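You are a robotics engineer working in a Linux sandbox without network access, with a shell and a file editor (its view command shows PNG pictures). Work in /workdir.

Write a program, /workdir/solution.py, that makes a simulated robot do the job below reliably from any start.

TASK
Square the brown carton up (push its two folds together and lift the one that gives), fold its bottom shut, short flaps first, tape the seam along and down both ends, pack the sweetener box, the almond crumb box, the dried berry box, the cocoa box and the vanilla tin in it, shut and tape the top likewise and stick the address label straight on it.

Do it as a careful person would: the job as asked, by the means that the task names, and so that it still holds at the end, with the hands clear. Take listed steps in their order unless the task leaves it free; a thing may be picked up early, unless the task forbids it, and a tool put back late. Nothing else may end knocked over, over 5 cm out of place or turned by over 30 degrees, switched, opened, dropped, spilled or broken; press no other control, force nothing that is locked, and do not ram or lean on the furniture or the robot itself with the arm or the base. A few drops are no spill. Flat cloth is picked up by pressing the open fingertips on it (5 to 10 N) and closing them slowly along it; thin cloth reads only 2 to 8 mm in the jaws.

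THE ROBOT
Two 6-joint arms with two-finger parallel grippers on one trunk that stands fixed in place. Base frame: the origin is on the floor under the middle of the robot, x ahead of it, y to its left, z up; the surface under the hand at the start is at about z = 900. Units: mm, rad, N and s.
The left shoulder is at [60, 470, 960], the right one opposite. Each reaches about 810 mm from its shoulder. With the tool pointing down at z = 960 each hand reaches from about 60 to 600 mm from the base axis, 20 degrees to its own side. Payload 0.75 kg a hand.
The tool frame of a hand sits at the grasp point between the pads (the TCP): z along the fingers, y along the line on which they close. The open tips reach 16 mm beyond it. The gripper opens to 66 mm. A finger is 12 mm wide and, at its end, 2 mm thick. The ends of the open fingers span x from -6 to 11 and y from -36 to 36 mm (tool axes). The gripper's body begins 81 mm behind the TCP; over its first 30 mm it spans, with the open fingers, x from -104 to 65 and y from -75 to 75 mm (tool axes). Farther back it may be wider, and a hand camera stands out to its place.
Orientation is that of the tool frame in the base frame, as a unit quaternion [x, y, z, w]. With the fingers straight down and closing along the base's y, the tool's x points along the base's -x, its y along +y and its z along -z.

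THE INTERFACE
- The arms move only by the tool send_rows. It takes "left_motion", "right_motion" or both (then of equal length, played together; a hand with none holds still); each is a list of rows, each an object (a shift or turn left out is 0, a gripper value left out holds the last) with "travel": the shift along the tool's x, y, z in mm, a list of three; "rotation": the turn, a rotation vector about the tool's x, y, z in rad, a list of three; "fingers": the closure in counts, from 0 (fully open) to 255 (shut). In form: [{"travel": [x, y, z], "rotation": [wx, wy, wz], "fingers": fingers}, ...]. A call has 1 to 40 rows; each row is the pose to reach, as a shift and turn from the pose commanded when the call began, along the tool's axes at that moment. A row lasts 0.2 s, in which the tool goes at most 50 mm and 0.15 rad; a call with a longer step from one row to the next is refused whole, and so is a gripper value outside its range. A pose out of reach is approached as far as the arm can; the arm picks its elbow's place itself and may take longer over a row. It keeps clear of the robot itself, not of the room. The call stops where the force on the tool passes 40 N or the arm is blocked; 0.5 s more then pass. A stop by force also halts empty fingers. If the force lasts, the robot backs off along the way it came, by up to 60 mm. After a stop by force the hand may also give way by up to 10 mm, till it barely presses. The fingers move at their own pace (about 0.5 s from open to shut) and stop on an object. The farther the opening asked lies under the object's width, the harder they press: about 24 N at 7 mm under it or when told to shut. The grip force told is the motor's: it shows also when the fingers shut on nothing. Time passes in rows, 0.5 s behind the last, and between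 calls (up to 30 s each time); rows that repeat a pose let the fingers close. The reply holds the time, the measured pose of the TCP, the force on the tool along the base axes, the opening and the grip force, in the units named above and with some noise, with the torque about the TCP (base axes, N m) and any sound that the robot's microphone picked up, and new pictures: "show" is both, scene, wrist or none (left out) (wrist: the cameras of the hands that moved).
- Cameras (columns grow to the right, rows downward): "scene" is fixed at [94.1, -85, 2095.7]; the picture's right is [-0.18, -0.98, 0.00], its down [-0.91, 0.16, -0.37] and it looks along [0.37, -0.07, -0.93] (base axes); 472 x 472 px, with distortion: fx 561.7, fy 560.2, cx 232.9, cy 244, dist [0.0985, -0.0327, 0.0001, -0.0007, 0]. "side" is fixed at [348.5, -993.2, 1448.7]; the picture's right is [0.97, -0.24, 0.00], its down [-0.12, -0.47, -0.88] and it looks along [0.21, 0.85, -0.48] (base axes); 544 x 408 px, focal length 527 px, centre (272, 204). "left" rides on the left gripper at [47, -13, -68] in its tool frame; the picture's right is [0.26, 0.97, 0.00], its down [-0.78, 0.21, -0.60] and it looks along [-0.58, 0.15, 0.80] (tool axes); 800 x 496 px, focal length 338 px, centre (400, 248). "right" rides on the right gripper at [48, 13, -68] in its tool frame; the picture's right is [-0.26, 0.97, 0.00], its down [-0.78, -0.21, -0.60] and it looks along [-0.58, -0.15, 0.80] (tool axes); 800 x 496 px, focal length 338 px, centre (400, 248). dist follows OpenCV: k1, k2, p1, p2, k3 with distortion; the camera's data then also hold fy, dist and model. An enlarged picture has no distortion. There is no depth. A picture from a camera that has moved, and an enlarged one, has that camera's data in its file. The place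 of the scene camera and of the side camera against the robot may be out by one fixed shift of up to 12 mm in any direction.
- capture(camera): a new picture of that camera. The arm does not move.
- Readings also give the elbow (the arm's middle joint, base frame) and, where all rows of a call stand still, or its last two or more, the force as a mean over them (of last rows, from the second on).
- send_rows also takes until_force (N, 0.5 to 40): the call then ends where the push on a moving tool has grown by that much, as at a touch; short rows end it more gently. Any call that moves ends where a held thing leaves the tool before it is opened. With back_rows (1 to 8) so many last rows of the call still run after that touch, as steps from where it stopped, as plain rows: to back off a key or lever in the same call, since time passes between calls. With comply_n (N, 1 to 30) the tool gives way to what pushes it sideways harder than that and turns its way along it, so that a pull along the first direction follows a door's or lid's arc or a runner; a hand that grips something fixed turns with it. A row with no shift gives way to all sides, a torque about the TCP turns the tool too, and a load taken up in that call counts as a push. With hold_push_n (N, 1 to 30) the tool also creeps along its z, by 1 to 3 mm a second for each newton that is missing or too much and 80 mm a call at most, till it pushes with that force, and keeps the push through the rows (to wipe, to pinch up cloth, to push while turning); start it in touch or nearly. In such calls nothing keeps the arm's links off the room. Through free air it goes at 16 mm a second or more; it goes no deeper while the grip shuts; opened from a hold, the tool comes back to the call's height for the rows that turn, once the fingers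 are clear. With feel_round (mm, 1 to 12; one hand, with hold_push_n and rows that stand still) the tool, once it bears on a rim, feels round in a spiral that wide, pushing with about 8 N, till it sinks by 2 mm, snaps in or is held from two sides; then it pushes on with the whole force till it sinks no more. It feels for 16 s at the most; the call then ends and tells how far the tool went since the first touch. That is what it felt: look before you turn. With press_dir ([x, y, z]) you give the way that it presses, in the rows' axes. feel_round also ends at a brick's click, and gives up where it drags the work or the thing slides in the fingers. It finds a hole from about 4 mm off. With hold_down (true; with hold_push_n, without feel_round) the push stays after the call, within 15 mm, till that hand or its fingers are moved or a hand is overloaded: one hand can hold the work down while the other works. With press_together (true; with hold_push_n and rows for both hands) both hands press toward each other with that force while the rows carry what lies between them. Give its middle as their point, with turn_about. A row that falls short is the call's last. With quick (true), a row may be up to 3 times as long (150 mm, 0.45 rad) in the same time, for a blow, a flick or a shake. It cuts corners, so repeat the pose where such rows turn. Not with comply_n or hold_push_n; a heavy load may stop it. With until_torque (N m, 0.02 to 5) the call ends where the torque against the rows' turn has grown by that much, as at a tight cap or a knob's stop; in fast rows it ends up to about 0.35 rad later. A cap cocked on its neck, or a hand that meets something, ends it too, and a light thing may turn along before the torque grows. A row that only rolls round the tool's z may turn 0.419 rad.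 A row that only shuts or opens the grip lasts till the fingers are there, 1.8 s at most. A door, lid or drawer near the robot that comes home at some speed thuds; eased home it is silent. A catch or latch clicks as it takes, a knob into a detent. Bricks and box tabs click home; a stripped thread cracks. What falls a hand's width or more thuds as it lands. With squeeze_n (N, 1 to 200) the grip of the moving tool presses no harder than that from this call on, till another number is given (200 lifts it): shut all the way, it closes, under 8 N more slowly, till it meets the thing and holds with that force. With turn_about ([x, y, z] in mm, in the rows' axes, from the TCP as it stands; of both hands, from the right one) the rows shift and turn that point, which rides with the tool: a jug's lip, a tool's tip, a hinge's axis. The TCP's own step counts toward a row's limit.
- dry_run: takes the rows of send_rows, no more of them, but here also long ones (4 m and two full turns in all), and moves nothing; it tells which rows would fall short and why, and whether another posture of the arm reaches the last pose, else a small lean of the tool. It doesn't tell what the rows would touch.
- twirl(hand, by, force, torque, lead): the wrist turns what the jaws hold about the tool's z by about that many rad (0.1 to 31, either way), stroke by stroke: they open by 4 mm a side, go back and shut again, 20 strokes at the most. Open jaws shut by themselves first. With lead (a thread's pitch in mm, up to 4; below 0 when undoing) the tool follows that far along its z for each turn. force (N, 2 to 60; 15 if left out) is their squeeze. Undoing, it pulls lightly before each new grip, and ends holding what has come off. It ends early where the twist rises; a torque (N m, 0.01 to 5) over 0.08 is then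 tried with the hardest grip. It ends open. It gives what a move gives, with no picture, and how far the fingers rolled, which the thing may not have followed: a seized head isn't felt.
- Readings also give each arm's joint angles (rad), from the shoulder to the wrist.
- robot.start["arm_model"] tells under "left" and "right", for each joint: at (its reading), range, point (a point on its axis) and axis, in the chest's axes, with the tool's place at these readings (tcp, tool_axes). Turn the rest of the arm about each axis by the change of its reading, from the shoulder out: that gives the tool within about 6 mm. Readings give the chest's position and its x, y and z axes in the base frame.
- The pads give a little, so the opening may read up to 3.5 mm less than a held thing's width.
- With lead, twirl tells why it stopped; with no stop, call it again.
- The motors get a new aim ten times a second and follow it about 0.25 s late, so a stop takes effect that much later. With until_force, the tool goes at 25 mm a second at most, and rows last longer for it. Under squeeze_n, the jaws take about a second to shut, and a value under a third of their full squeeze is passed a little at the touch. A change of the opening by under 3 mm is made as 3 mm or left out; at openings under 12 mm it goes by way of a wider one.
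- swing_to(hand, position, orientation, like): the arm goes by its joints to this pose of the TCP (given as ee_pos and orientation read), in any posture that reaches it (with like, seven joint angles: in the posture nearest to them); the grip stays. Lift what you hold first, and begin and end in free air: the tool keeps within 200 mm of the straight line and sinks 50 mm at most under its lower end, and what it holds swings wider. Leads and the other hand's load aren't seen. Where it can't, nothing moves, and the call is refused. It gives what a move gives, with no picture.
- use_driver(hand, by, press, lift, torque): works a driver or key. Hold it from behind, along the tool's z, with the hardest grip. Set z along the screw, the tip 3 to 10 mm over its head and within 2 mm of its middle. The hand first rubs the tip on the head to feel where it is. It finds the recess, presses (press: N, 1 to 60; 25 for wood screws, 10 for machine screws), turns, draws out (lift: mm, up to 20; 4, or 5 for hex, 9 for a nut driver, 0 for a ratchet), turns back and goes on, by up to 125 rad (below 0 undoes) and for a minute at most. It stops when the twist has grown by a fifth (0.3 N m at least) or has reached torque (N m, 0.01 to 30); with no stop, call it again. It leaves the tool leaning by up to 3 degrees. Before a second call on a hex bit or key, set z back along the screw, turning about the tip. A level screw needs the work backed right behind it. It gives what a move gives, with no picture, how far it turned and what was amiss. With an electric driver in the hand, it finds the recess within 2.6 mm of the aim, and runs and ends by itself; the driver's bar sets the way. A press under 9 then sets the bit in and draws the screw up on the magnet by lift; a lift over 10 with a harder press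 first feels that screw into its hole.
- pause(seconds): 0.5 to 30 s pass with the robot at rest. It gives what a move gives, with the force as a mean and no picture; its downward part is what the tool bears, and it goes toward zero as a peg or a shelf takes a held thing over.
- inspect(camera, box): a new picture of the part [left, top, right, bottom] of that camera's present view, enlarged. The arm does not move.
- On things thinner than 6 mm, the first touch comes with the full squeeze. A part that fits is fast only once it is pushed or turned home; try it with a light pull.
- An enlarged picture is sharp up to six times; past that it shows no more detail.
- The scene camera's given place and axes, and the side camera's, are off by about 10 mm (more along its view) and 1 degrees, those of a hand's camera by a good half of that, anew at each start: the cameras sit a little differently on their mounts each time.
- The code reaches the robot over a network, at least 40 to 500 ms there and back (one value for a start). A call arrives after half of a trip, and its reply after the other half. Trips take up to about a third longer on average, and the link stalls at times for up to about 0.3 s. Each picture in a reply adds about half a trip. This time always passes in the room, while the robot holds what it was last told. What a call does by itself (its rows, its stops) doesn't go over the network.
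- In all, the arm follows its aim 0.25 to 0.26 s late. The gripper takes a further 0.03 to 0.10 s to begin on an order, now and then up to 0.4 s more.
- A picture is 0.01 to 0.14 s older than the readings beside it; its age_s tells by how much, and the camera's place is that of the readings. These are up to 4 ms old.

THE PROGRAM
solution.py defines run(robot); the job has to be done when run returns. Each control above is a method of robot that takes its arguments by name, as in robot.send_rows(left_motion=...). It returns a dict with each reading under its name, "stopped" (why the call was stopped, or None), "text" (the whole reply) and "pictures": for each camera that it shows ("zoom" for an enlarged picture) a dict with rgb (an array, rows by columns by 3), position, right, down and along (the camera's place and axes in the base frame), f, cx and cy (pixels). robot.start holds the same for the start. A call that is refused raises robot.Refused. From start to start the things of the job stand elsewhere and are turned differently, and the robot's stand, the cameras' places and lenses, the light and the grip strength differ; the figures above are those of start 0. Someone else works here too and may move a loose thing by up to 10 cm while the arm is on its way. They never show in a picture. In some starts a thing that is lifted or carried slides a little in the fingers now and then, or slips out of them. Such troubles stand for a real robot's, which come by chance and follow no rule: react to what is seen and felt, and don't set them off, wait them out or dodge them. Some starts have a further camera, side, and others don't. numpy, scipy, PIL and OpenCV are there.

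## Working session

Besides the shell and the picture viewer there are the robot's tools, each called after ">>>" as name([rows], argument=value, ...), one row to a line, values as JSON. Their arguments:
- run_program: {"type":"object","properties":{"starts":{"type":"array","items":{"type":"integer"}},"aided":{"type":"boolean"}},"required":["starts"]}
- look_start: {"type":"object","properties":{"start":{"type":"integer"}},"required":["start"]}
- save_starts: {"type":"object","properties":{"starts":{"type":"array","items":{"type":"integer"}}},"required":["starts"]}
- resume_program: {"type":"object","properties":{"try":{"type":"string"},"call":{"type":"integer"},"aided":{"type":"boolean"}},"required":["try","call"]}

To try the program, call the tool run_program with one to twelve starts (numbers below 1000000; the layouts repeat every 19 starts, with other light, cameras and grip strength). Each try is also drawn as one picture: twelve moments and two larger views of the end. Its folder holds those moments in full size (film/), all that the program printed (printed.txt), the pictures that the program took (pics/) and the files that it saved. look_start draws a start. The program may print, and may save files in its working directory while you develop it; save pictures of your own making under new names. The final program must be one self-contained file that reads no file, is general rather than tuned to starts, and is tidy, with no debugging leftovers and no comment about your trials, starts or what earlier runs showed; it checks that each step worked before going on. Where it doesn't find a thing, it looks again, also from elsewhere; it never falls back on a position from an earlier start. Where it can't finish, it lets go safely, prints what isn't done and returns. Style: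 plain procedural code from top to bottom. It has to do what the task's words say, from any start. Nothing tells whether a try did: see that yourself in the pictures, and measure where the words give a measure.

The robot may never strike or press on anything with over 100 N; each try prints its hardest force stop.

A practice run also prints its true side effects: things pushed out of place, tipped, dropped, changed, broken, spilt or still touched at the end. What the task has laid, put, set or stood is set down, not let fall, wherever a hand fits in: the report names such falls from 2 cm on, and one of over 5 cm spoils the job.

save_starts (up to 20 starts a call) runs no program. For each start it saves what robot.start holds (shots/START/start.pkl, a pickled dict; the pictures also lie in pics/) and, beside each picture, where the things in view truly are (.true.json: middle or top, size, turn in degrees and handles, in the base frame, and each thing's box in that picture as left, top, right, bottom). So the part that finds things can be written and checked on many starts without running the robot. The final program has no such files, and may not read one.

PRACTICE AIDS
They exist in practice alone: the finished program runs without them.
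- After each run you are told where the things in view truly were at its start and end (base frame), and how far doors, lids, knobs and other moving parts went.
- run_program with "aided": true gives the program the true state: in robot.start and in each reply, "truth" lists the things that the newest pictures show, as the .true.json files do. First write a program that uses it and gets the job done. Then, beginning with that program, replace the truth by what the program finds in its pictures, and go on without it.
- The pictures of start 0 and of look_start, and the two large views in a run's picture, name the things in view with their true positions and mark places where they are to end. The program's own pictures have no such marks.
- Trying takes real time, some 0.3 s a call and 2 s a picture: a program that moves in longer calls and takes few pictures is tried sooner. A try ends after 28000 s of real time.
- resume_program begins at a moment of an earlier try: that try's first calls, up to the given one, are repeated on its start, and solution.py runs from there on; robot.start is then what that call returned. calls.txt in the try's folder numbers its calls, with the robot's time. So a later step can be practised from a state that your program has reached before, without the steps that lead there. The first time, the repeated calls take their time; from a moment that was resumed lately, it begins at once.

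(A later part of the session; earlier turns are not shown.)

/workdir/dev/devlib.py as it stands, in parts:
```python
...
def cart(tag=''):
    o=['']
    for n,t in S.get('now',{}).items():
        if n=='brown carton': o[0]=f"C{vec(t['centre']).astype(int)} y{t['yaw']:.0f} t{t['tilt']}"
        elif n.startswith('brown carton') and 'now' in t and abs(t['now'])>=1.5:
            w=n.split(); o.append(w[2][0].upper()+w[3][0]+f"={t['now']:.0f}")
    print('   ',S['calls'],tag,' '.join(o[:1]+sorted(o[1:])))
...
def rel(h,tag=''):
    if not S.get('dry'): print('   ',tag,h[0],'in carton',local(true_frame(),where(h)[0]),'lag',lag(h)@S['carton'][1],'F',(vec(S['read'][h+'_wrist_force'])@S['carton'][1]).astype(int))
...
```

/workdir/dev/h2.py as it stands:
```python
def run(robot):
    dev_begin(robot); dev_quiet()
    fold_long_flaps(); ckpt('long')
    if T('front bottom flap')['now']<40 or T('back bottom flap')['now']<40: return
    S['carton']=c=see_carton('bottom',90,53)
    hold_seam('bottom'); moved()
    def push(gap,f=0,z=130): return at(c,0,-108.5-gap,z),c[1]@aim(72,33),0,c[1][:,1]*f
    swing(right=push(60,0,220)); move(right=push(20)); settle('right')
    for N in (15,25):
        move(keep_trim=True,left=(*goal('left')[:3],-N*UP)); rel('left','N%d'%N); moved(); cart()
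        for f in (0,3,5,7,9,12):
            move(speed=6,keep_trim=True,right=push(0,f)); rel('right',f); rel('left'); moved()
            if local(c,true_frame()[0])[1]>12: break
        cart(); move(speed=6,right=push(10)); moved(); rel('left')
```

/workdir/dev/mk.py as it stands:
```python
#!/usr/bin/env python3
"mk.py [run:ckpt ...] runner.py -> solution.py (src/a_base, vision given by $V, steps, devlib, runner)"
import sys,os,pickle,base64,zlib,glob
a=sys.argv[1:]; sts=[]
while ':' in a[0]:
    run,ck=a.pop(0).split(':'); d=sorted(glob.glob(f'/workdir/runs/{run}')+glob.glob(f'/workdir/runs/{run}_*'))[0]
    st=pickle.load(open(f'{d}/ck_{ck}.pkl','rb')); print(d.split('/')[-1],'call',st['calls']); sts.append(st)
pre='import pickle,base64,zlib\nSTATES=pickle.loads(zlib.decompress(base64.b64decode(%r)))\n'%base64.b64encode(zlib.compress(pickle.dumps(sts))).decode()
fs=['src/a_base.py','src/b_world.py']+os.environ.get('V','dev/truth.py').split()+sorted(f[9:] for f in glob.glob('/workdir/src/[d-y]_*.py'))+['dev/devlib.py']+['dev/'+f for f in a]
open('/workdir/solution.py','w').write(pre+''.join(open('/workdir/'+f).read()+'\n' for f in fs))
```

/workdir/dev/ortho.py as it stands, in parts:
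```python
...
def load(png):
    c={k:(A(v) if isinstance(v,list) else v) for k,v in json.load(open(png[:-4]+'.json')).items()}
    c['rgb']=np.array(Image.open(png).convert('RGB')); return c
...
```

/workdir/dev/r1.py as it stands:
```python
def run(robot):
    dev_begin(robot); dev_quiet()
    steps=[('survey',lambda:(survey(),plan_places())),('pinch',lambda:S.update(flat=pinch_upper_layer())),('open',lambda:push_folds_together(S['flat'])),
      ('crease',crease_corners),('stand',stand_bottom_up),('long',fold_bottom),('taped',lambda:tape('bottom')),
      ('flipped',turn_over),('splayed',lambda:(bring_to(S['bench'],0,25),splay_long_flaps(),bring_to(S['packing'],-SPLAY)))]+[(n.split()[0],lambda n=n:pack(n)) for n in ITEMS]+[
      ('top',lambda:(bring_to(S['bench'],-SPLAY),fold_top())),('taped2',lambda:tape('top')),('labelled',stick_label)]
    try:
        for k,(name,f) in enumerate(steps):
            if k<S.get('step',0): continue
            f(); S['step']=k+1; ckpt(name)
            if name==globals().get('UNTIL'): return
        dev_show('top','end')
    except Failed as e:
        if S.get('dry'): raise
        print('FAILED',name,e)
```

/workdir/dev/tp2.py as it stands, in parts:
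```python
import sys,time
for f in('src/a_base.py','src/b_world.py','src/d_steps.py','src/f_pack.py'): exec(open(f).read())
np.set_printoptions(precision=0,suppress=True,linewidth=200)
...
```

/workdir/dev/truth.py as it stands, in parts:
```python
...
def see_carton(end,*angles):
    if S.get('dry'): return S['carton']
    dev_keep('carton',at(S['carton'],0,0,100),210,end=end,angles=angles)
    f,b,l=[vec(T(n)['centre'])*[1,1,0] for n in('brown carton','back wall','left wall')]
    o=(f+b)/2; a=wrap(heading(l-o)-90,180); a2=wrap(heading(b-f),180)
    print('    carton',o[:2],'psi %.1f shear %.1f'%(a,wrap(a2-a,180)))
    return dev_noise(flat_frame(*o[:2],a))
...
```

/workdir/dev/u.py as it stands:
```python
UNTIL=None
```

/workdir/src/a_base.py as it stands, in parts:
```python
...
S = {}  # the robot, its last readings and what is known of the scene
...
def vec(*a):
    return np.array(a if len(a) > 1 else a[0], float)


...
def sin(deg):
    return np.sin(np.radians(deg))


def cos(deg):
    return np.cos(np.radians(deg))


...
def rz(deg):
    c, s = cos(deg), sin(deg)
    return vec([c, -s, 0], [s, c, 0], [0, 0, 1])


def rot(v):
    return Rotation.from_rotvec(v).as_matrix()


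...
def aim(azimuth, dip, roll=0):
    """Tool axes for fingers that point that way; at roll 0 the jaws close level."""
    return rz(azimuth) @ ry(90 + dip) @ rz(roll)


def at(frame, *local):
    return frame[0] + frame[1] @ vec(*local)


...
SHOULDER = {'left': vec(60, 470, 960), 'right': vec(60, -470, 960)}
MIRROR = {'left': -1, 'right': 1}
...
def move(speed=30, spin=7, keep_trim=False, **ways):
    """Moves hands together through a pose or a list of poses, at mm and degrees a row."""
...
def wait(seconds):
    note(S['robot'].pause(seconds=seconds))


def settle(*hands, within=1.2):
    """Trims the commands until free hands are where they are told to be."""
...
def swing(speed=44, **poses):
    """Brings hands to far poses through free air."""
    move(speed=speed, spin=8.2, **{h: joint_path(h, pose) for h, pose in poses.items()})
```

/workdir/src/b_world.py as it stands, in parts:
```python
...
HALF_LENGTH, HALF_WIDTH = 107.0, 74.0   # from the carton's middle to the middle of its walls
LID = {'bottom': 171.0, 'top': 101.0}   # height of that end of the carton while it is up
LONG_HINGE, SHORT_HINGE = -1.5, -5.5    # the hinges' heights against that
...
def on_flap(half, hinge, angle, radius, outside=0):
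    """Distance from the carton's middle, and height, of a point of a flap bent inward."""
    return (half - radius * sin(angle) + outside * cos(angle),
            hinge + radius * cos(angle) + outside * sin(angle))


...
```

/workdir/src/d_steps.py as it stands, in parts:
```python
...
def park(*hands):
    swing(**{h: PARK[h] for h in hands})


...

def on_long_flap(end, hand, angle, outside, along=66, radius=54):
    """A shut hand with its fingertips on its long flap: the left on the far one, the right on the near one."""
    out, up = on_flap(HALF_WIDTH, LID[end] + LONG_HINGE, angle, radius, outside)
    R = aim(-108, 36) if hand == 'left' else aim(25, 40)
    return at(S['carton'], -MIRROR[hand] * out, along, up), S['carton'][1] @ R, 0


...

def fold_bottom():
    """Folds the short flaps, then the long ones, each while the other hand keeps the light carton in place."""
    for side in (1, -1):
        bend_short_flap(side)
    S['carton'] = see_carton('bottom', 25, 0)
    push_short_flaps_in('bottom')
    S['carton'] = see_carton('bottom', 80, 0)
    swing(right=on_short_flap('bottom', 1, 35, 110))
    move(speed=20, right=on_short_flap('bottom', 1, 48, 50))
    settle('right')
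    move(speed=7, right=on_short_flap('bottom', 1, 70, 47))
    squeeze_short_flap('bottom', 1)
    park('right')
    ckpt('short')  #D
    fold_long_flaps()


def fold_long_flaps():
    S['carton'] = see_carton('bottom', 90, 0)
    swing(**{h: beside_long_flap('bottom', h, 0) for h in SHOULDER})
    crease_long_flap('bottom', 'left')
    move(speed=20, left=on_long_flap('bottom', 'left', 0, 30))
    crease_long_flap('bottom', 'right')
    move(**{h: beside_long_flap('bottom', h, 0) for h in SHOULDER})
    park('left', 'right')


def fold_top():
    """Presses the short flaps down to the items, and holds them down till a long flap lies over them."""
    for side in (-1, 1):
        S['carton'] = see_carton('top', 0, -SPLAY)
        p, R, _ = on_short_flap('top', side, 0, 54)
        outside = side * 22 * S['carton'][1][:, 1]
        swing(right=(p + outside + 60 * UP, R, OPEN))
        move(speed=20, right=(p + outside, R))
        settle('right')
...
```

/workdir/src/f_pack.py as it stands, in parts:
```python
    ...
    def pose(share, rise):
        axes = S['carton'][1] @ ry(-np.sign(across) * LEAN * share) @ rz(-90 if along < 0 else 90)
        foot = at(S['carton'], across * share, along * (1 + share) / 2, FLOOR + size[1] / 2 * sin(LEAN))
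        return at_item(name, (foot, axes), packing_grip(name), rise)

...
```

```bash
cd /workdir; python3 - <<'EOF'
import pickle,numpy as np,glob
np.set_printoptions(suppress=True)
d=pickle.load(open('runs/066_start15/v_137_carton.pkl','rb'))
T=d['truth']
f,b,l=[np.array(T[n]['centre'])*[1,1,0] for n in('brown carton','brown carton back wall','brown carton left wall')]
o=(f+b)/2; a=np.radians(T['brown carton']['yaw']+90); R=np.array([[np.cos(a),-np.sin(a),0],[np.sin(a),np.cos(a),0],[0,0,1]])
for n,t in T.items():
    if 'carton' in n: print(n in d['now'],n[13:],((np.array(t.get('centre',t.get('top',[0,0,0])))-o)@R).round(1),{k:v for k,v in t.items() if k not in('name','centre','box')})
EOF
```

```text
True  [ -74.2    0.7 1021. ] {'size': [210.0, 96.0, 4.0], 'yaw': -45.0, 'tilt': 90, 'foot_top_z': [973.0, 1069.0]}
True inside [  -0.     1.4 1064. ] {'top': [381.0, -237.0, 1064.0], 'size': [198.0, 133.0], 'yaw': -45.0}
True left bottom flap [  -0.7   70.  1064. ] {'handles': [[369.0, -193.0, 1063.0]], 'moves': 'turns', 'axis': [0.72, 0.7, 0.0], 'pivot': [306.0, -162.0, 1066.0], 'now': 92.4, 'shut_open': [90.0, 0.0]}
True front bottom flap [ -74.2    0.7 1107. ] {'handles': [[305.0, -265.0, 1135.0]], 'moves': 'turns', 'axis': [-0.71, 0.71, 0.0], 'pivot': [329.0, -290.0, 1070.0], 'now': 0.7, 'shut_open': [90.0, 0.0]}
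True left wall [  -0.   107.5 1021. ] {'moves': 'turns', 'axis': [0.0, 0.0, 1.0], 'pivot': [360.0, -113.0, 1021.0], 'now': 89.2, 'shut_open': [90.0, 0.0]}
False back bottom flap [  79.2   -1.4 1106. ] {'handles': [[465.0, -204.0, 1134.0]], 'moves': 'turns', 'axis': [0.71, -0.71, 0.0], 'pivot': [435.0, -186.0, 1070.0], 'now': -7.8, 'shut_open': [90.0, 0.0]}
True right bottom flap [   0.7  -70.  1063. ] {'handles': [[395.0, -283.0, 1061.0]], 'moves': 'turns', 'axis': [-0.72, -0.7, 0.0], 'pivot': [457.0, -314.0, 1066.0], 'now': 94.3, 'shut_open': [90.0, 0.0]}
False left top flap [ -0.  107.5 940. ] {'handles': [[306.0, -162.0, 912.0]], 'moves': 'turns', 'axis': [-0.72, -0.7, 0.0], 'pivot': [306.0, -162.0, 977.0], 'now': -0.9, 'shut_open': [90.0, 0.0]}
True right wall [  -0.7 -106.8 1021. ] {'moves': 'turns', 'axis': [0.0, 0.0, 1.0], 'pivot': [404.0, -363.0, 1021.0], 'now': 89.2, 'shut_open': [90.0, 0.0]}
False back wall [  74.2   -0.7 1021. ] {'moves': 'turns', 'axis': [0.0, 0.0, 1.0], 'pivot': [508.0, -262.0, 1021.0], 'now': 90.8, 'shut_open': [90.0, 0.0]}
False back top flap [ 73.5  -2.8 936. ] {'handles': [[435.0, -188.0, 908.0]], 'moves': 'turns', 'axis': [-0.7, 0.71, 0.0], 'pivot': [436.0, -187.0, 973.0], 'now': 1.1, 'shut_open': [90.0, 0.0]}
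True right top flap [  -0.7 -106.8  940. ] {'handles': [[457.0, -313.0, 912.0]], 'moves': 'turns', 'axis': [0.72, 0.7, 0.0], 'pivot': [457.0, -314.0, 977.0], 'now': 0.3, 'shut_open': [90.0, 0.0]}
True front top flap [-74.2   0.7 936. ] {'handles': [[329.0, -290.0, 908.0]], 'moves': 'turns', 'axis': [0.71, -0.71, 0.0], 'pivot': [329.0, -290.0, 973.0], 'now': 0.1, 'shut_open': [90.0, 0.0]}
```

```bash
cd /workdir; python3 - <<'EOF'
p='src/d_steps.py'; s=open(p).read()
a=s.index('def on_long_flap('); b=s.index('def fold_bottom(')
s=s[:a]+'''def by_long_flap(end, hand, inward, up, push=(0, 0)):
    """A shut hand by its long flap, the left by the far one, from that flap's hinge; it pushes inward and down."""
    side, axes = MIRROR[hand], S['carton'][1]
    R = aim(-90, 36) if hand == 'left' else aim(0, 88)
    return (at(S['carton'], side * (inward - HALF_WIDTH), 60, LID[end] + LONG_HINGE + up), axes @ R, 0,
            axes @ vec(side * push[0], 0, -push[1]))


def on_long_flap(end, hand, angle, outside=0, newtons=0):
    out, up = on_flap(0, 0, angle, 54, 7 - max(angle, 0) / 18 + outside)
    return by_long_flap(end, hand, -out, up, (newtons * cos(angle), newtons * sin(angle)))


def crease_long_flap(end, hand, backed_at):
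    """Folds a long flap shut and lets it spring back, while the other hand backs the opposite side."""
    other = next(h for h in SHOULDER if h != hand)

    def backing(gap, push=0):
        p, R, opening, force = by_long_flap(end, other, -8 - gap, backed_at, (push, 0))
        return p, (rz(-20) @ R if other == 'left' else rot(S['carton'][1][:, 1] * -.7) @ R), opening, force

    def pushing(pose):
        return {hand: pose, other: backing(0, abs(pose[3] @ S['carton'][1][:, 0]))}

    move(speed=20, **{hand: by_long_flap(end, hand, -40, 47), other: backing(20)})
    settle('left', 'right')
    for inward, push in ((-16, 0), (-5, 6), (8, 7), (27, 6)):
        move(speed=6, keep_trim=True, **pushing(by_long_flap(end, hand, inward, 47, (push, push / 3))))
        rel(hand, inward); rel(other); cart()  #D
    settle('left', 'right', within=8)
    for angle in (50, 65, 80, 93):
        move(speed=6, keep_trim=True, **pushing(on_long_flap(end, hand, angle, 0, 6)))
        rel(hand, angle); rel(other); cart()  #D
    wait(4)
    move(speed=12, **{hand: [on_long_flap(end, hand, *a) for a in ((88,), (70, 5), (50, 10), (20, 30))],
                      other: [backing(0), backing(0), backing(0), backing(25)]})
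    cart('gable')  #D


'''+s[b:]
a=s.index("def fold_long_flaps"); b=s.index('def fold_top')
s=s[:a]+'''def fold_long_flaps():
    S['carton'] = see_carton('bottom', 90, 0)
    swing(**{h: by_long_flap('bottom', h, -50, 115) for h in SHOULDER})
    crease_long_flap('bottom', 'right', 8)
    crease_long_flap('bottom', 'left', -12)
    move(**{h: by_long_flap('bottom', h, -50, 115) for h in SHOULDER})
    park('left', 'right')


'''+s[b:]
open(p,'w').write(s)
EOF
sed -i "s/c\[1\]@aim(72,33),0,c/c[1]@aim(55,40),0,c/" dev/h2.py
python3 dev/mk.py r1.py u.py; python3 dev/dry.py 0 1 6 10 15 8 | cut -c1-250; python3 dev/mk.py 065_start15:short h2.py
```

```text
0 357 calls 980s FAIL NameError("name 'beside_long_flap' is not defined")
     <lambda>: ('top',lambda:(bring_to(S['bench'],-SPLAY),fold_top())),('taped2',lambda:tape('top')),('labelled',stick_label)
     fold_top: swing(right=(between_flaps + 100 * UP, R, OPEN), left=beside_long_flap('top', 'left', -SPLAY, along)) squeeze_short_/rlean=12 fold_long_flap/llean=8 take_gun/rtable=4 roll/Gleft=6 splay_long_fla/llean=13 pick/llean=8 pick/lalmon=8 rela
1 338 calls 930s FAIL NameError("name 'beside_long_flap' is not defined")
     <lambda>: ('top',lambda:(bring_to(S['bench'],-SPLAY),fold_top())),('taped2',lambda:tape('top')),('labelled',stick_label)
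     fold_top: swing(right=(between_flaps + 100 * UP, R, OPEN), left=beside_long_flap('top', 'left', -SPLAY, along)) lift_off/arms=7 fold_long_flap/llean=12 take_gun/rtable=4 roll/Gleft=5 splay_long_fla/llean=17 pick/llean=10 pick/lalmon=8 relay/llea
6 361 calls 975s FAIL NameError("name 'beside_long_flap' is not defined")
     <lambda>: ('top',lambda:(bring_to(S['bench'],-SPLAY),fold_top())),('taped2',lambda:tape('top')),('labelled',stick_label)
     fold_top: swing(right=(between_flaps + 100 * UP, R, OPEN), left=beside_long_flap('top', 'left', -SPLAY, along)) stand_bottom_u/rlean=7 take_gun/rtable=4 roll/Gleft=5 turn_over/rgun=-4 relay/llean=11 pick/rlean=9
10 357 calls 966s FAIL NameError("name 'beside_long_flap' is not defined")
     <lambda>: ('top',lambda:(bring_to(S['bench'],-SPLAY),fold_top())),('taped2',lambda:tape('top')),('labelled',stick_label)
     fold_top: swing(right=(between_flaps + 100 * UP, R, OPEN), left=beside_long_flap('top', 'left', -SPLAY, along)) stand_bottom_u/rlean=7 take_gun/rtable=4 roll/Gleft=5 pick/llean=10 relay/llean=9
15 344 calls 944s FAIL NameError("name 'beside_long_flap' is not defined")
     <lambda>: ('top',lambda:(bring_to(S['bench'],-SPLAY),fold_top())),('taped2',lambda:tape('top')),('labelled',stick_label)
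     fold_top: swing(right=(between_flaps + 100 * UP, R, OPEN), left=beside_long_flap('top', 'left', -SPLAY, along)) fold_long_flap/llean=12 take_gun/rtable=4 roll/Gleft=5 splay_long_fla/llean=17 pick/llean=10 pick/lalmon=8 relay/llean=14 pick/rlean=
8 332 calls 916s FAIL NameError("name 'beside_long_flap' is not defined")
     <lambda>: ('top',lambda:(bring_to(S['bench'],-SPLAY),fold_top())),('taped2',lambda:tape('top')),('labelled',stick_label)
     fold_top: swing(right=(between_flaps + 100 * UP, R, OPEN), left=beside_long_flap('top', 'left', -SPLAY, along)) lift_off/lvanil=10 fold_long_flap/llean=16 crease_long_fl/llean=8 take_gun/rtable=4 hold_seam/llean=9 roll/Gleft=2 hold_far_flap/llea
065_start15 call 136
```

```bash
cd /workdir; wc -l src/*.py dev/*.py solution.py; cat src/a_base.py
```

```text
   432 src/a_base.py
    70 src/b_world.py
   473 src/d_steps.py
   173 src/e_tape.py
   204 src/f_pack.py
    58 src/g_label.py
     4 dev/c16.py
     7 dev/cams.py
    63 dev/devlib.py
    76 dev/dry.py
    13 dev/e1.py
    13 dev/e10.py
    13 dev/e11.py
    21 dev/e12.py
     7 dev/e13.py
     4 dev/e14.py
    17 dev/e15.py
     9 dev/e16.py
    13 dev/e17.py
    13 dev/e18.py
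    21 dev/e19.py
    16 dev/e2.py
    13 dev/e20.py
    19 dev/e21.py
    13 dev/e22.py
    11 dev/e23.py
    18 dev/e3.py
    12 dev/e4.py
    33 dev/e5.py
    29 dev/e6.py
    20 dev/e7.py
    23 dev/e8.py
    21 dev/e9.py
    15 dev/fit_k.py
    22 dev/fit_sag.py
    31 dev/g0.py
    50 dev/g1.py
    22 dev/h1.py
    14 dev/h2.py
    15 dev/hm.py
    12 dev/k1.py
   240 dev/lib.py
   147 dev/lib0.py
    10 dev/mk.py
    32 dev/opt_pack.py
    17 dev/orth2.py
    16 dev/ortho.py
    15 dev/r1.py
    28 dev/sim.py
    20 dev/tp.py
    15 dev/tp2.py
    11 dev/tp3.py
    27 dev/tp4.py
    12 dev/tp5.py
    79 dev/truth.py
     1 dev/u.py
     9 dev/vshow.py
     7 dev/x1.py
  1577 solution.py
  4376 total
"""Makes up the brown carton, packs it, tapes it and labels it.

Units are mm, degrees and seconds; joint angles are in rad.
A frame is (origin, axes). The carton's frame has its origin on the table under the
carton's middle, and the axes: across (away from the robot), along (to the left), up.
A hand's pose is (point between the fingertips, tool axes[, opening of the jaws[, force that it exerts]]).
"""
import itertools
import re

import cv2
import numpy as np
from scipy.optimize import least_squares
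from scipy.spatial.transform import Rotation

S = {}  # the robot, its last readings and what is known of the scene


class Failed(Exception):
    """A step could not be done."""


# ---------------------------------------------------------------- geometry

def vec(*a):
    return np.array(a if len(a) > 1 else a[0], float)


X, Y, UP = np.eye(3)
norm = np.linalg.norm


def unit(v):
    return v / norm(v)


def sin(deg):
    return np.sin(np.radians(deg))


def cos(deg):
    return np.cos(np.radians(deg))


def rx(deg):
    c, s = cos(deg), sin(deg)
    return vec([1, 0, 0], [0, c, -s], [0, s, c])


def ry(deg):
    c, s = cos(deg), sin(deg)
    return vec([c, 0, s], [0, 1, 0], [-s, 0, c])


def rz(deg):
    c, s = cos(deg), sin(deg)
    return vec([c, -s, 0], [s, c, 0], [0, 0, 1])


def rot(v):
    return Rotation.from_rotvec(v).as_matrix()


def rotvec(R):
    return Rotation.from_matrix(R).as_rotvec()


def heading(v):
    return np.degrees(np.arctan2(v[1], v[0]))


def wrap(deg, period=360):
    return (deg + period / 2) % period - period / 2


def aim(azimuth, dip, roll=0):
    """Tool axes for fingers that point that way; at roll 0 the jaws close level."""
    return rz(azimuth) @ ry(90 + dip) @ rz(roll)


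def at(frame, *local):
    return frame[0] + frame[1] @ vec(*local)


def local(frame, p):
    return (p - frame[0]) @ frame[1]


# ---------------------------------------------------------------- the arms

SHOULDER = {'left': vec(60, 470, 960), 'right': vec(60, -470, 960)}
MIRROR = {'left': -1, 'right': 1}
UPPER_ARM, FOREARM, HAND, ELBOW_OFFSET = 305.94, 300.0, 216.0, 0.1974
TIP = 16.0       # fingertips beyond the TCP
REACH = 590.0    # shoulder to wrist
OPEN = 66.0
Q_LOW = vec(-3.02, -1.78, 0.06, -3.02, 0.03, -3.02)
Q_HIGH = vec(3.02, 1.19, 3.07, 3.02, 2.17, 3.02)
FRICTION = vec(.0045, .008, .008, .0024, .003, .005)  # how far each joint trails its command
STIFFNESS = vec(75, 180, 180, 68, 45, 23) * 1000      # N mm a rad
NO_FORCE = np.zeros(3)
EMPTY = {'lever': np.zeros(3), 'weight': 0, 'centre': np.zeros(3)}  # where a hand presses, and its load


def forward(hand, q):
    """Fingertips, tool axes, elbow and wrist for six joint angles."""
    d, m = np.degrees(q), MIRROR[hand]
    base = rz(m * d[0])
    fore = base @ ry(d[1] + d[2])
    R = fore @ rz(m * d[3]) @ ry(d[4]) @ rz(m * d[5])
    elbow = SHOULDER[hand] + base @ ry(np.degrees(q[1] + ELBOW_OFFSET))[:, 2] * UPPER_ARM
    wrist = elbow + fore[:, 2] * FOREARM
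    return wrist + R[:, 2] * HAND, R, elbow, wrist


def inverse(hand, p, R):
    """Joint angles for a pose, or None."""
    d, m = p - R[:, 2] * HAND - SHOULDER[hand], MIRROR[hand]
    far = norm(d)
    if not 60 < far < UPPER_ARM + FOREARM - 1:
        return None
    turn, lean = np.arctan2(d[1], d[0]), np.arccos(d[2] / far)
    a = np.arccos((UPPER_ARM**2 + far**2 - FOREARM**2) / (2 * UPPER_ARM * far))
    b = np.arccos((FOREARM**2 + far**2 - UPPER_ARM**2) / (2 * FOREARM * far))
    M = (rz(np.degrees(turn)) @ ry(np.degrees(lean + b))).T @ R
    q = vec(m * turn, lean - a - ELBOW_OFFSET, a + b + ELBOW_OFFSET,
            m * np.arctan2(M[1, 2], M[0, 2]), np.arccos(np.clip(M[2, 2], -1, 1)),
            m * np.arctan2(M[2, 1], -M[2, 0]))
    return q if (q > Q_LOW).all() and (q < Q_HIGH).all() else None


def stretch(hand, p, R):
    return norm(p - R[:, 2] * HAND - SHOULDER[hand])


def reachable(hand, p, R, *_):
    return stretch(hand, p, R) <= REACH and inverse(hand, p, R) is not None


def within_reach(hand, p, R):
    """The tool axes, leaned about the fingertips as far as the arm's length demands."""
    if stretch(hand, p, R) <= REACH:
        return R
    d = p - SHOULDER[hand]
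    allowed = np.arccos(np.clip((d @ d + HAND**2 - REACH**2) / (2 * HAND * norm(d)), -1, 1))
    return rot(unit(np.cross(R[:, 2], d)) * (np.arccos(R[:, 2] @ unit(d)) - allowed)) @ R


def sag(hand, q):
    """How far the joints give under the arm's own weight."""
    _, R, elbow, wrist = forward(hand, q)
    out = vec(np.cos(q[0]), MIRROR[hand] * np.sin(q[0]), 0)
    upper, fore = (elbow - SHOULDER[hand]) @ out / 300, (wrist - elbow) @ out / 300
    tool, moment = R[:, 2] @ out, np.cross(UP, R[:, 2])
    pitch_axis = R @ rz(-MIRROR[hand] * np.degrees(q[5]))[:, 1]
    return vec(0, .0164 * upper + .0097 * fore + .0047 * tool, .011 * fore - .002 * tool,
               .015 * MIRROR[hand] * moment @ unit(wrist - elbow), .005 * moment @ pitch_axis, 0)


def give(hand, q, force, lever):
    """How far the joints give when a point of the tool exerts a force."""
    def point(angles):
        tip, R = forward(hand, angles)[:2]
        return tip + R @ lever

    if not force.any():
        return 0
    return vec([(point(q + step) - point(q)) @ force for step in np.eye(6) * 1e-4]) / 1e-4 / STIFFNESS


# ---------------------------------------------------------------- clearance

def hand_points(hand, opening):
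    """Points on the hand's surface (x, y, z from the fingertips, radius) in tool axes."""
    points = []
    for side in (-1, 1):
        for back in (0, 12, 24, 36, 52, 68):
            wide, thick = 6 + .34 * back, 2 + .36 * back
            points += [(x, side * (opening / 2 + y), -back, 0)
                       for x in (-wide, 0, wide) for y in (0, thick)]
    points += [(x, y, z, 0) for x in (-22, 22) for y in range(-75, 76, 15) for z in (-94, -124)]
    points += [(x, y, z, 0) for x in (-104, -80, -55) for y in (-22, 0, 22) for z in (-114, -156)]
    points += [(55, 15 * MIRROR[hand], -92, 16), (35, 15 * MIRROR[hand], -102, 8)]
    return vec(points + [(0, 0, z, 35) for z in (-151, -181, -216)])


def block(centre, axes, size):
    return vec(centre), axes, vec(size) / 2


def distance(points, thing):
    centre, axes, half = thing
    d = np.abs((points[:, :3] - centre) @ axes) - half
    return (norm(np.maximum(d, 0), axis=1) + np.minimum(d.max(1), 0) - points[:, 3]).min()


def clearance(hand, p, R, opening, things):
    """The least distance between the hand in that pose and some blocks."""
    points = hand_points(hand, opening)
    points[:, :3] = p + points[:, :3] @ R.T
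    return min((distance(points, t) for t in things), default=99.)


# ---------------------------------------------------------------- motion

def note(reply):
    """Keeps the readings of a reply, and what was heard."""
    S['calls'] += 1  #D
    S['read'].update(reply)
    S['heard'] += [word.strip() for word in (reply.get('heard') or '').split(',') if word]
    dev_note(reply)  #D
    return reply


def where(hand):
    R = Rotation.from_quat(S['read'][hand + '_orientation']).as_matrix()
    return vec(S['read'][hand + '_ee_pos']) + R[:, 2] * TIP, R


def width(hand):
    return S['read'][hand + '_grip_width']


def goal(hand):
    return S[hand]['goal']


def lag(hand):
    """From where the fingertips, or the point of the tool that they hold, are told to be to where they are."""
    return where(hand)[0] - goal(hand)[0] + (where(hand)[1] - goal(hand)[1]) @ S[hand]['lever']


def restart_arm(hand):
    """Takes a free arm's state from its readings."""
    q = np.delete(vec(S['read'][hand + '_joint angles']), 2)
    arm = S.setdefault(hand, {'goal': (None, None, width(hand)), **EMPTY})
    arm.update(goal=(*where(hand), arm['goal'][2], NO_FORCE), sent=forward(hand, q - sag(hand, q))[:2],
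               q=q, slack=np.zeros(6), trim=np.zeros(6))


def in_full(pose, last):
    """A pose with the last opening and with no force, unless it gives them."""
    return (*pose, *(last[2], NO_FORCE)[len(pose) - 2:])


def between(a, b, t):
    """The pose at the share t of the way from a to b."""
    return (a[0] + (b[0] - a[0]) * t, a[1] @ rot(rotvec(a[1].T @ b[1]) * t),
            *(u + (v - u) * t for u, v in zip(a[2:], b[2:])))


def rows_needed(a, b, speed, spin):
    turn = np.degrees(norm(rotvec(a[1].T @ b[1])))
    harder = norm(b[3] - a[3]) if len(a) > 3 else 0
    return max(1, int(np.ceil(max(norm(b[0] - a[0]) / speed, turn / spin, harder / 1.5) - 1e-6)))


def commands(hand, path, keep_trim):
    """What to tell the arm so that it follows the path despite sag, friction and the force that it exerts."""
    arm, out = dict(S[hand]), []
    for pose in path:
        p, R, opening, force = in_full(pose, arm['goal'])
        if not keep_trim:
            moved = norm(p - arm['goal'][0]) / 200 + norm(rotvec(R.T @ arm['goal'][1]))
            arm['trim'] = arm['trim'] * np.exp(-moved)
        R = within_reach(hand, p, R)
        aimed = p + arm['trim'][:3]
        q = inverse(hand, aimed, within_reach(hand, aimed, rot(arm['trim'][3:]) @ R))
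        if q is None or np.abs(q - arm['q']).max() > 1.2:
            dev_reach(hand, p, R, q, arm['q'])  #D
            raise Failed(f'the {hand} hand cannot reach {p.round()}')
        arm['slack'] = np.clip(arm['slack'] + 2 * (q - arm['q']) / FRICTION, -1, 1)
        arm['q'], arm['goal'] = q, (p, R, opening, force)
        told = (q - sag(hand, q) + FRICTION * arm['slack'] + give(hand, q, force, arm['lever'])
                + give(hand, q, arm['weight'] * UP, arm['centre']))
        out.append((*forward(hand, told)[:2], opening))
    return out, arm


def row(start, pose):
    tcp, tcp0 = pose[0] - pose[1][:, 2] * TIP, start[0] - start[1][:, 2] * TIP
    return {'travel': ((tcp - tcp0) @ start[1]).tolist(),
            'rotation': rotvec(start[1].T @ pose[1]).tolist(),
            'fingers': int(round(255 * (1 - np.clip(pose[2] / OPEN, 0, 1))))}


def play(paths, keep_trim=False, stops=3):
    """Runs equally long lists of poses, one for each moving hand. It goes on after so many stops."""
    planned = {h: commands(h, path, keep_trim) for h, path in paths.items()}
    dev_path(paths)  #D
    poses, places = {h: [(*S[h]['sent'], planned[h][0][0][2])] for h in paths}, []
    for place, step in enumerate(zip(*(planned[h][0] for h in paths))):
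        n = max(rows_needed(poses[h][-1], pose, 46, 8.4) for h, pose in zip(paths, step))
        places += [place] * n
        for h, pose in zip(paths, step):
            last = poses[h][-1]
            poses[h] += [between(last, pose, k / n) for k in range(1, n + 1)]
    done, size = 0, int(np.ceil(len(places) / np.ceil(len(places) / 40)))
    while done < len(places):
        end = min(len(places), done + size)
        for h in paths:
            for k in range(done + 1, end + 1):
                if norm(rotvec(poses[h][done][1].T @ poses[h][k][1])) > 2.8:
                    end = min(end, k - 1)
        motion = {h + '_motion': [row(poses[h][done], pose) for pose in poses[h][done + 1:end + 1]]
                  for h in paths}
        for h in paths:
            S[h] = {**planned[h][1], 'sent': poses[h][end][:2]}
        reply = note(S['robot'].send_rows(**motion))
        if reply.get('stopped'):
            found = re.search(r'row (\d+)', reply['stopped'])
            place = places[min(done + int(found[1]), end) - 1 if found else done]
            return go_on({h: path[place:] for h, path in paths.items()}, reply['stopped'], keep_trim, stops)
        if 'out of reach' in reply['text']:
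            for h in paths:
                restart_arm(h)
            raise Failed('a pose was out of reach')
        done = end


def go_on(rest, why, keep_trim, stops):
    """Plays the rest of a motion after a stop, at which both hands' commands fell back to their readings."""
    length = len(next(iter(rest.values())))
    paths = {h: rest.get(h, [goal(h)] * length) for h in SHOULDER}
    for h in SHOULDER:
        trim = S[h]['trim']
        restart_arm(h)
        S[h].update(sent=where(h), trim=trim)
    slipped = 'left the tool' in why
    if not (slipped or stops):
        raise Failed('the arm was stopped')
    for h in SHOULDER:
        poses = [goal(h)] + [in_full(pose, goal(h)) for pose in paths[h]]
        paths[h] = [between(a, b, (k + 1) / n) for a, b, n in zip(poses, poses[1:], [5, 3, 2] + [1] * length)
                    for k in range(n)]
    play(paths, keep_trim, stops - (not slipped))


def move(speed=30, spin=7, keep_trim=False, **ways):
    """Moves hands together through a pose or a list of poses, at mm and degrees a row."""
    ways = {h: way if isinstance(way, list) else [way] for h, way in ways.items()}
    paths, last = {h: [] for h in ways}, {h: goal(h) for h in ways}
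    for i in range(max(map(len, ways.values()))):
        to = {h: in_full(way[min(i, len(way) - 1)], last[h]) for h, way in ways.items()}
        n = max(rows_needed(last[h], to[h], speed, spin) for h in ways)
        for h in ways:
            paths[h] += [between(last[h], to[h], k / n) for k in range(1, n + 1)]
        last = to
    play(paths, keep_trim)


def together(steps):
    """Each hand's list of poses, from steps that give a pose for each hand."""
    steps = list(steps)
    return {h: [step[h] for step in steps] for h in steps[0]}


def shifted(hand, offset):
    return goal(hand)[0] + offset, *goal(hand)[1:3]


def above(hand, pose, rise):
    """A pose that much higher, and nearer to the shoulder where the arm would be at full stretch."""
    p, R = pose[0] + rise * UP, pose[1]
    inward = unit((SHOULDER[hand] - p) * (1, 1, 0))
    while stretch(hand, p, R) > max(REACH - rise / 4, 560):
        p = p + 2 * inward
    return p, R, *pose[2:3]


def lift_off(hand, rise, speed=18):
    """Takes the pressure off a hand, where it is, and raises it."""
    pose = where(hand)[0], *goal(hand)[1:3]
    move(speed=speed, **{hand: [above(hand, pose, up) for up in (4, 16, rise)]})


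def jaws(hand, opening):
    """Opens or shuts the jaws and gives the width that they come to."""
    p, R, _, force = goal(hand)
    play({hand: [(p, R, opening, force)]}, True)
    return width(hand)


def wait(seconds):
    note(S['robot'].pause(seconds=seconds))


def settle(*hands, within=1.2):
    """Trims the commands until free hands are where they are told to be."""
    for _ in range(3):
        off = [h for h in hands if within < norm(lag(h)) < 25 + norm(S[h]['lever']) / 10]
        if not off:
            return
        for h in off:
            error = np.concatenate([where(h)[0] - goal(h)[0], rotvec(where(h)[1] @ goal(h)[1].T)])
            S[h]['trim'] = S[h]['trim'] - 0.8 * error
        play({h: [goal(h)] for h in off}, True)


def lower_until_stopped(hand, most, step=5):
    """Lowers a hand until it stays behind its command, and gives its fingertips' height."""
    for _ in range(int(np.ceil(most / step))):
        move(speed=step, keep_trim=True, **{hand: shifted(hand, -step * UP)})
        if lag(hand)[2] > 4.5:
            return where(hand)[0][2]
    raise Failed(f'the {hand} hand met nothing below it')


def press_down(hand, newtons):
    """Presses on what is just under the fingertips, and gives their height."""
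    for _ in range(3):
        p, R, opening, force = goal(hand)
        move(speed=6, keep_trim=True, **{hand: (p + UP * lag(hand)[2] * force.any(), R, opening, -newtons * UP)})
        if abs(lag(hand)[2]) < 4:
            break
    return where(hand)[0][2]


def joint_path(hand, pose):
    """Poses on the way to one far off, with the joints turning evenly."""
    p, R, opening, _ = in_full(pose, goal(hand))
    q0, q1 = S[hand]['q'], inverse(hand, p, within_reach(hand, p, R))
    if q1 is None:
        dev_reach(hand, p, R, q1, q0)  #D
        raise Failed(f'the {hand} hand cannot reach {p.round()}')
    n = int(np.abs(q1 - q0).max() / 0.15) + 2
    return [(*forward(hand, q0 + (q1 - q0) * k / n)[:2], opening) for k in range(1, n + 1)]


def swing(speed=44, **poses):
    """Brings hands to far poses through free air."""
    move(speed=speed, spin=8.2, **{h: joint_path(h, pose) for h, pose in poses.items()})
```

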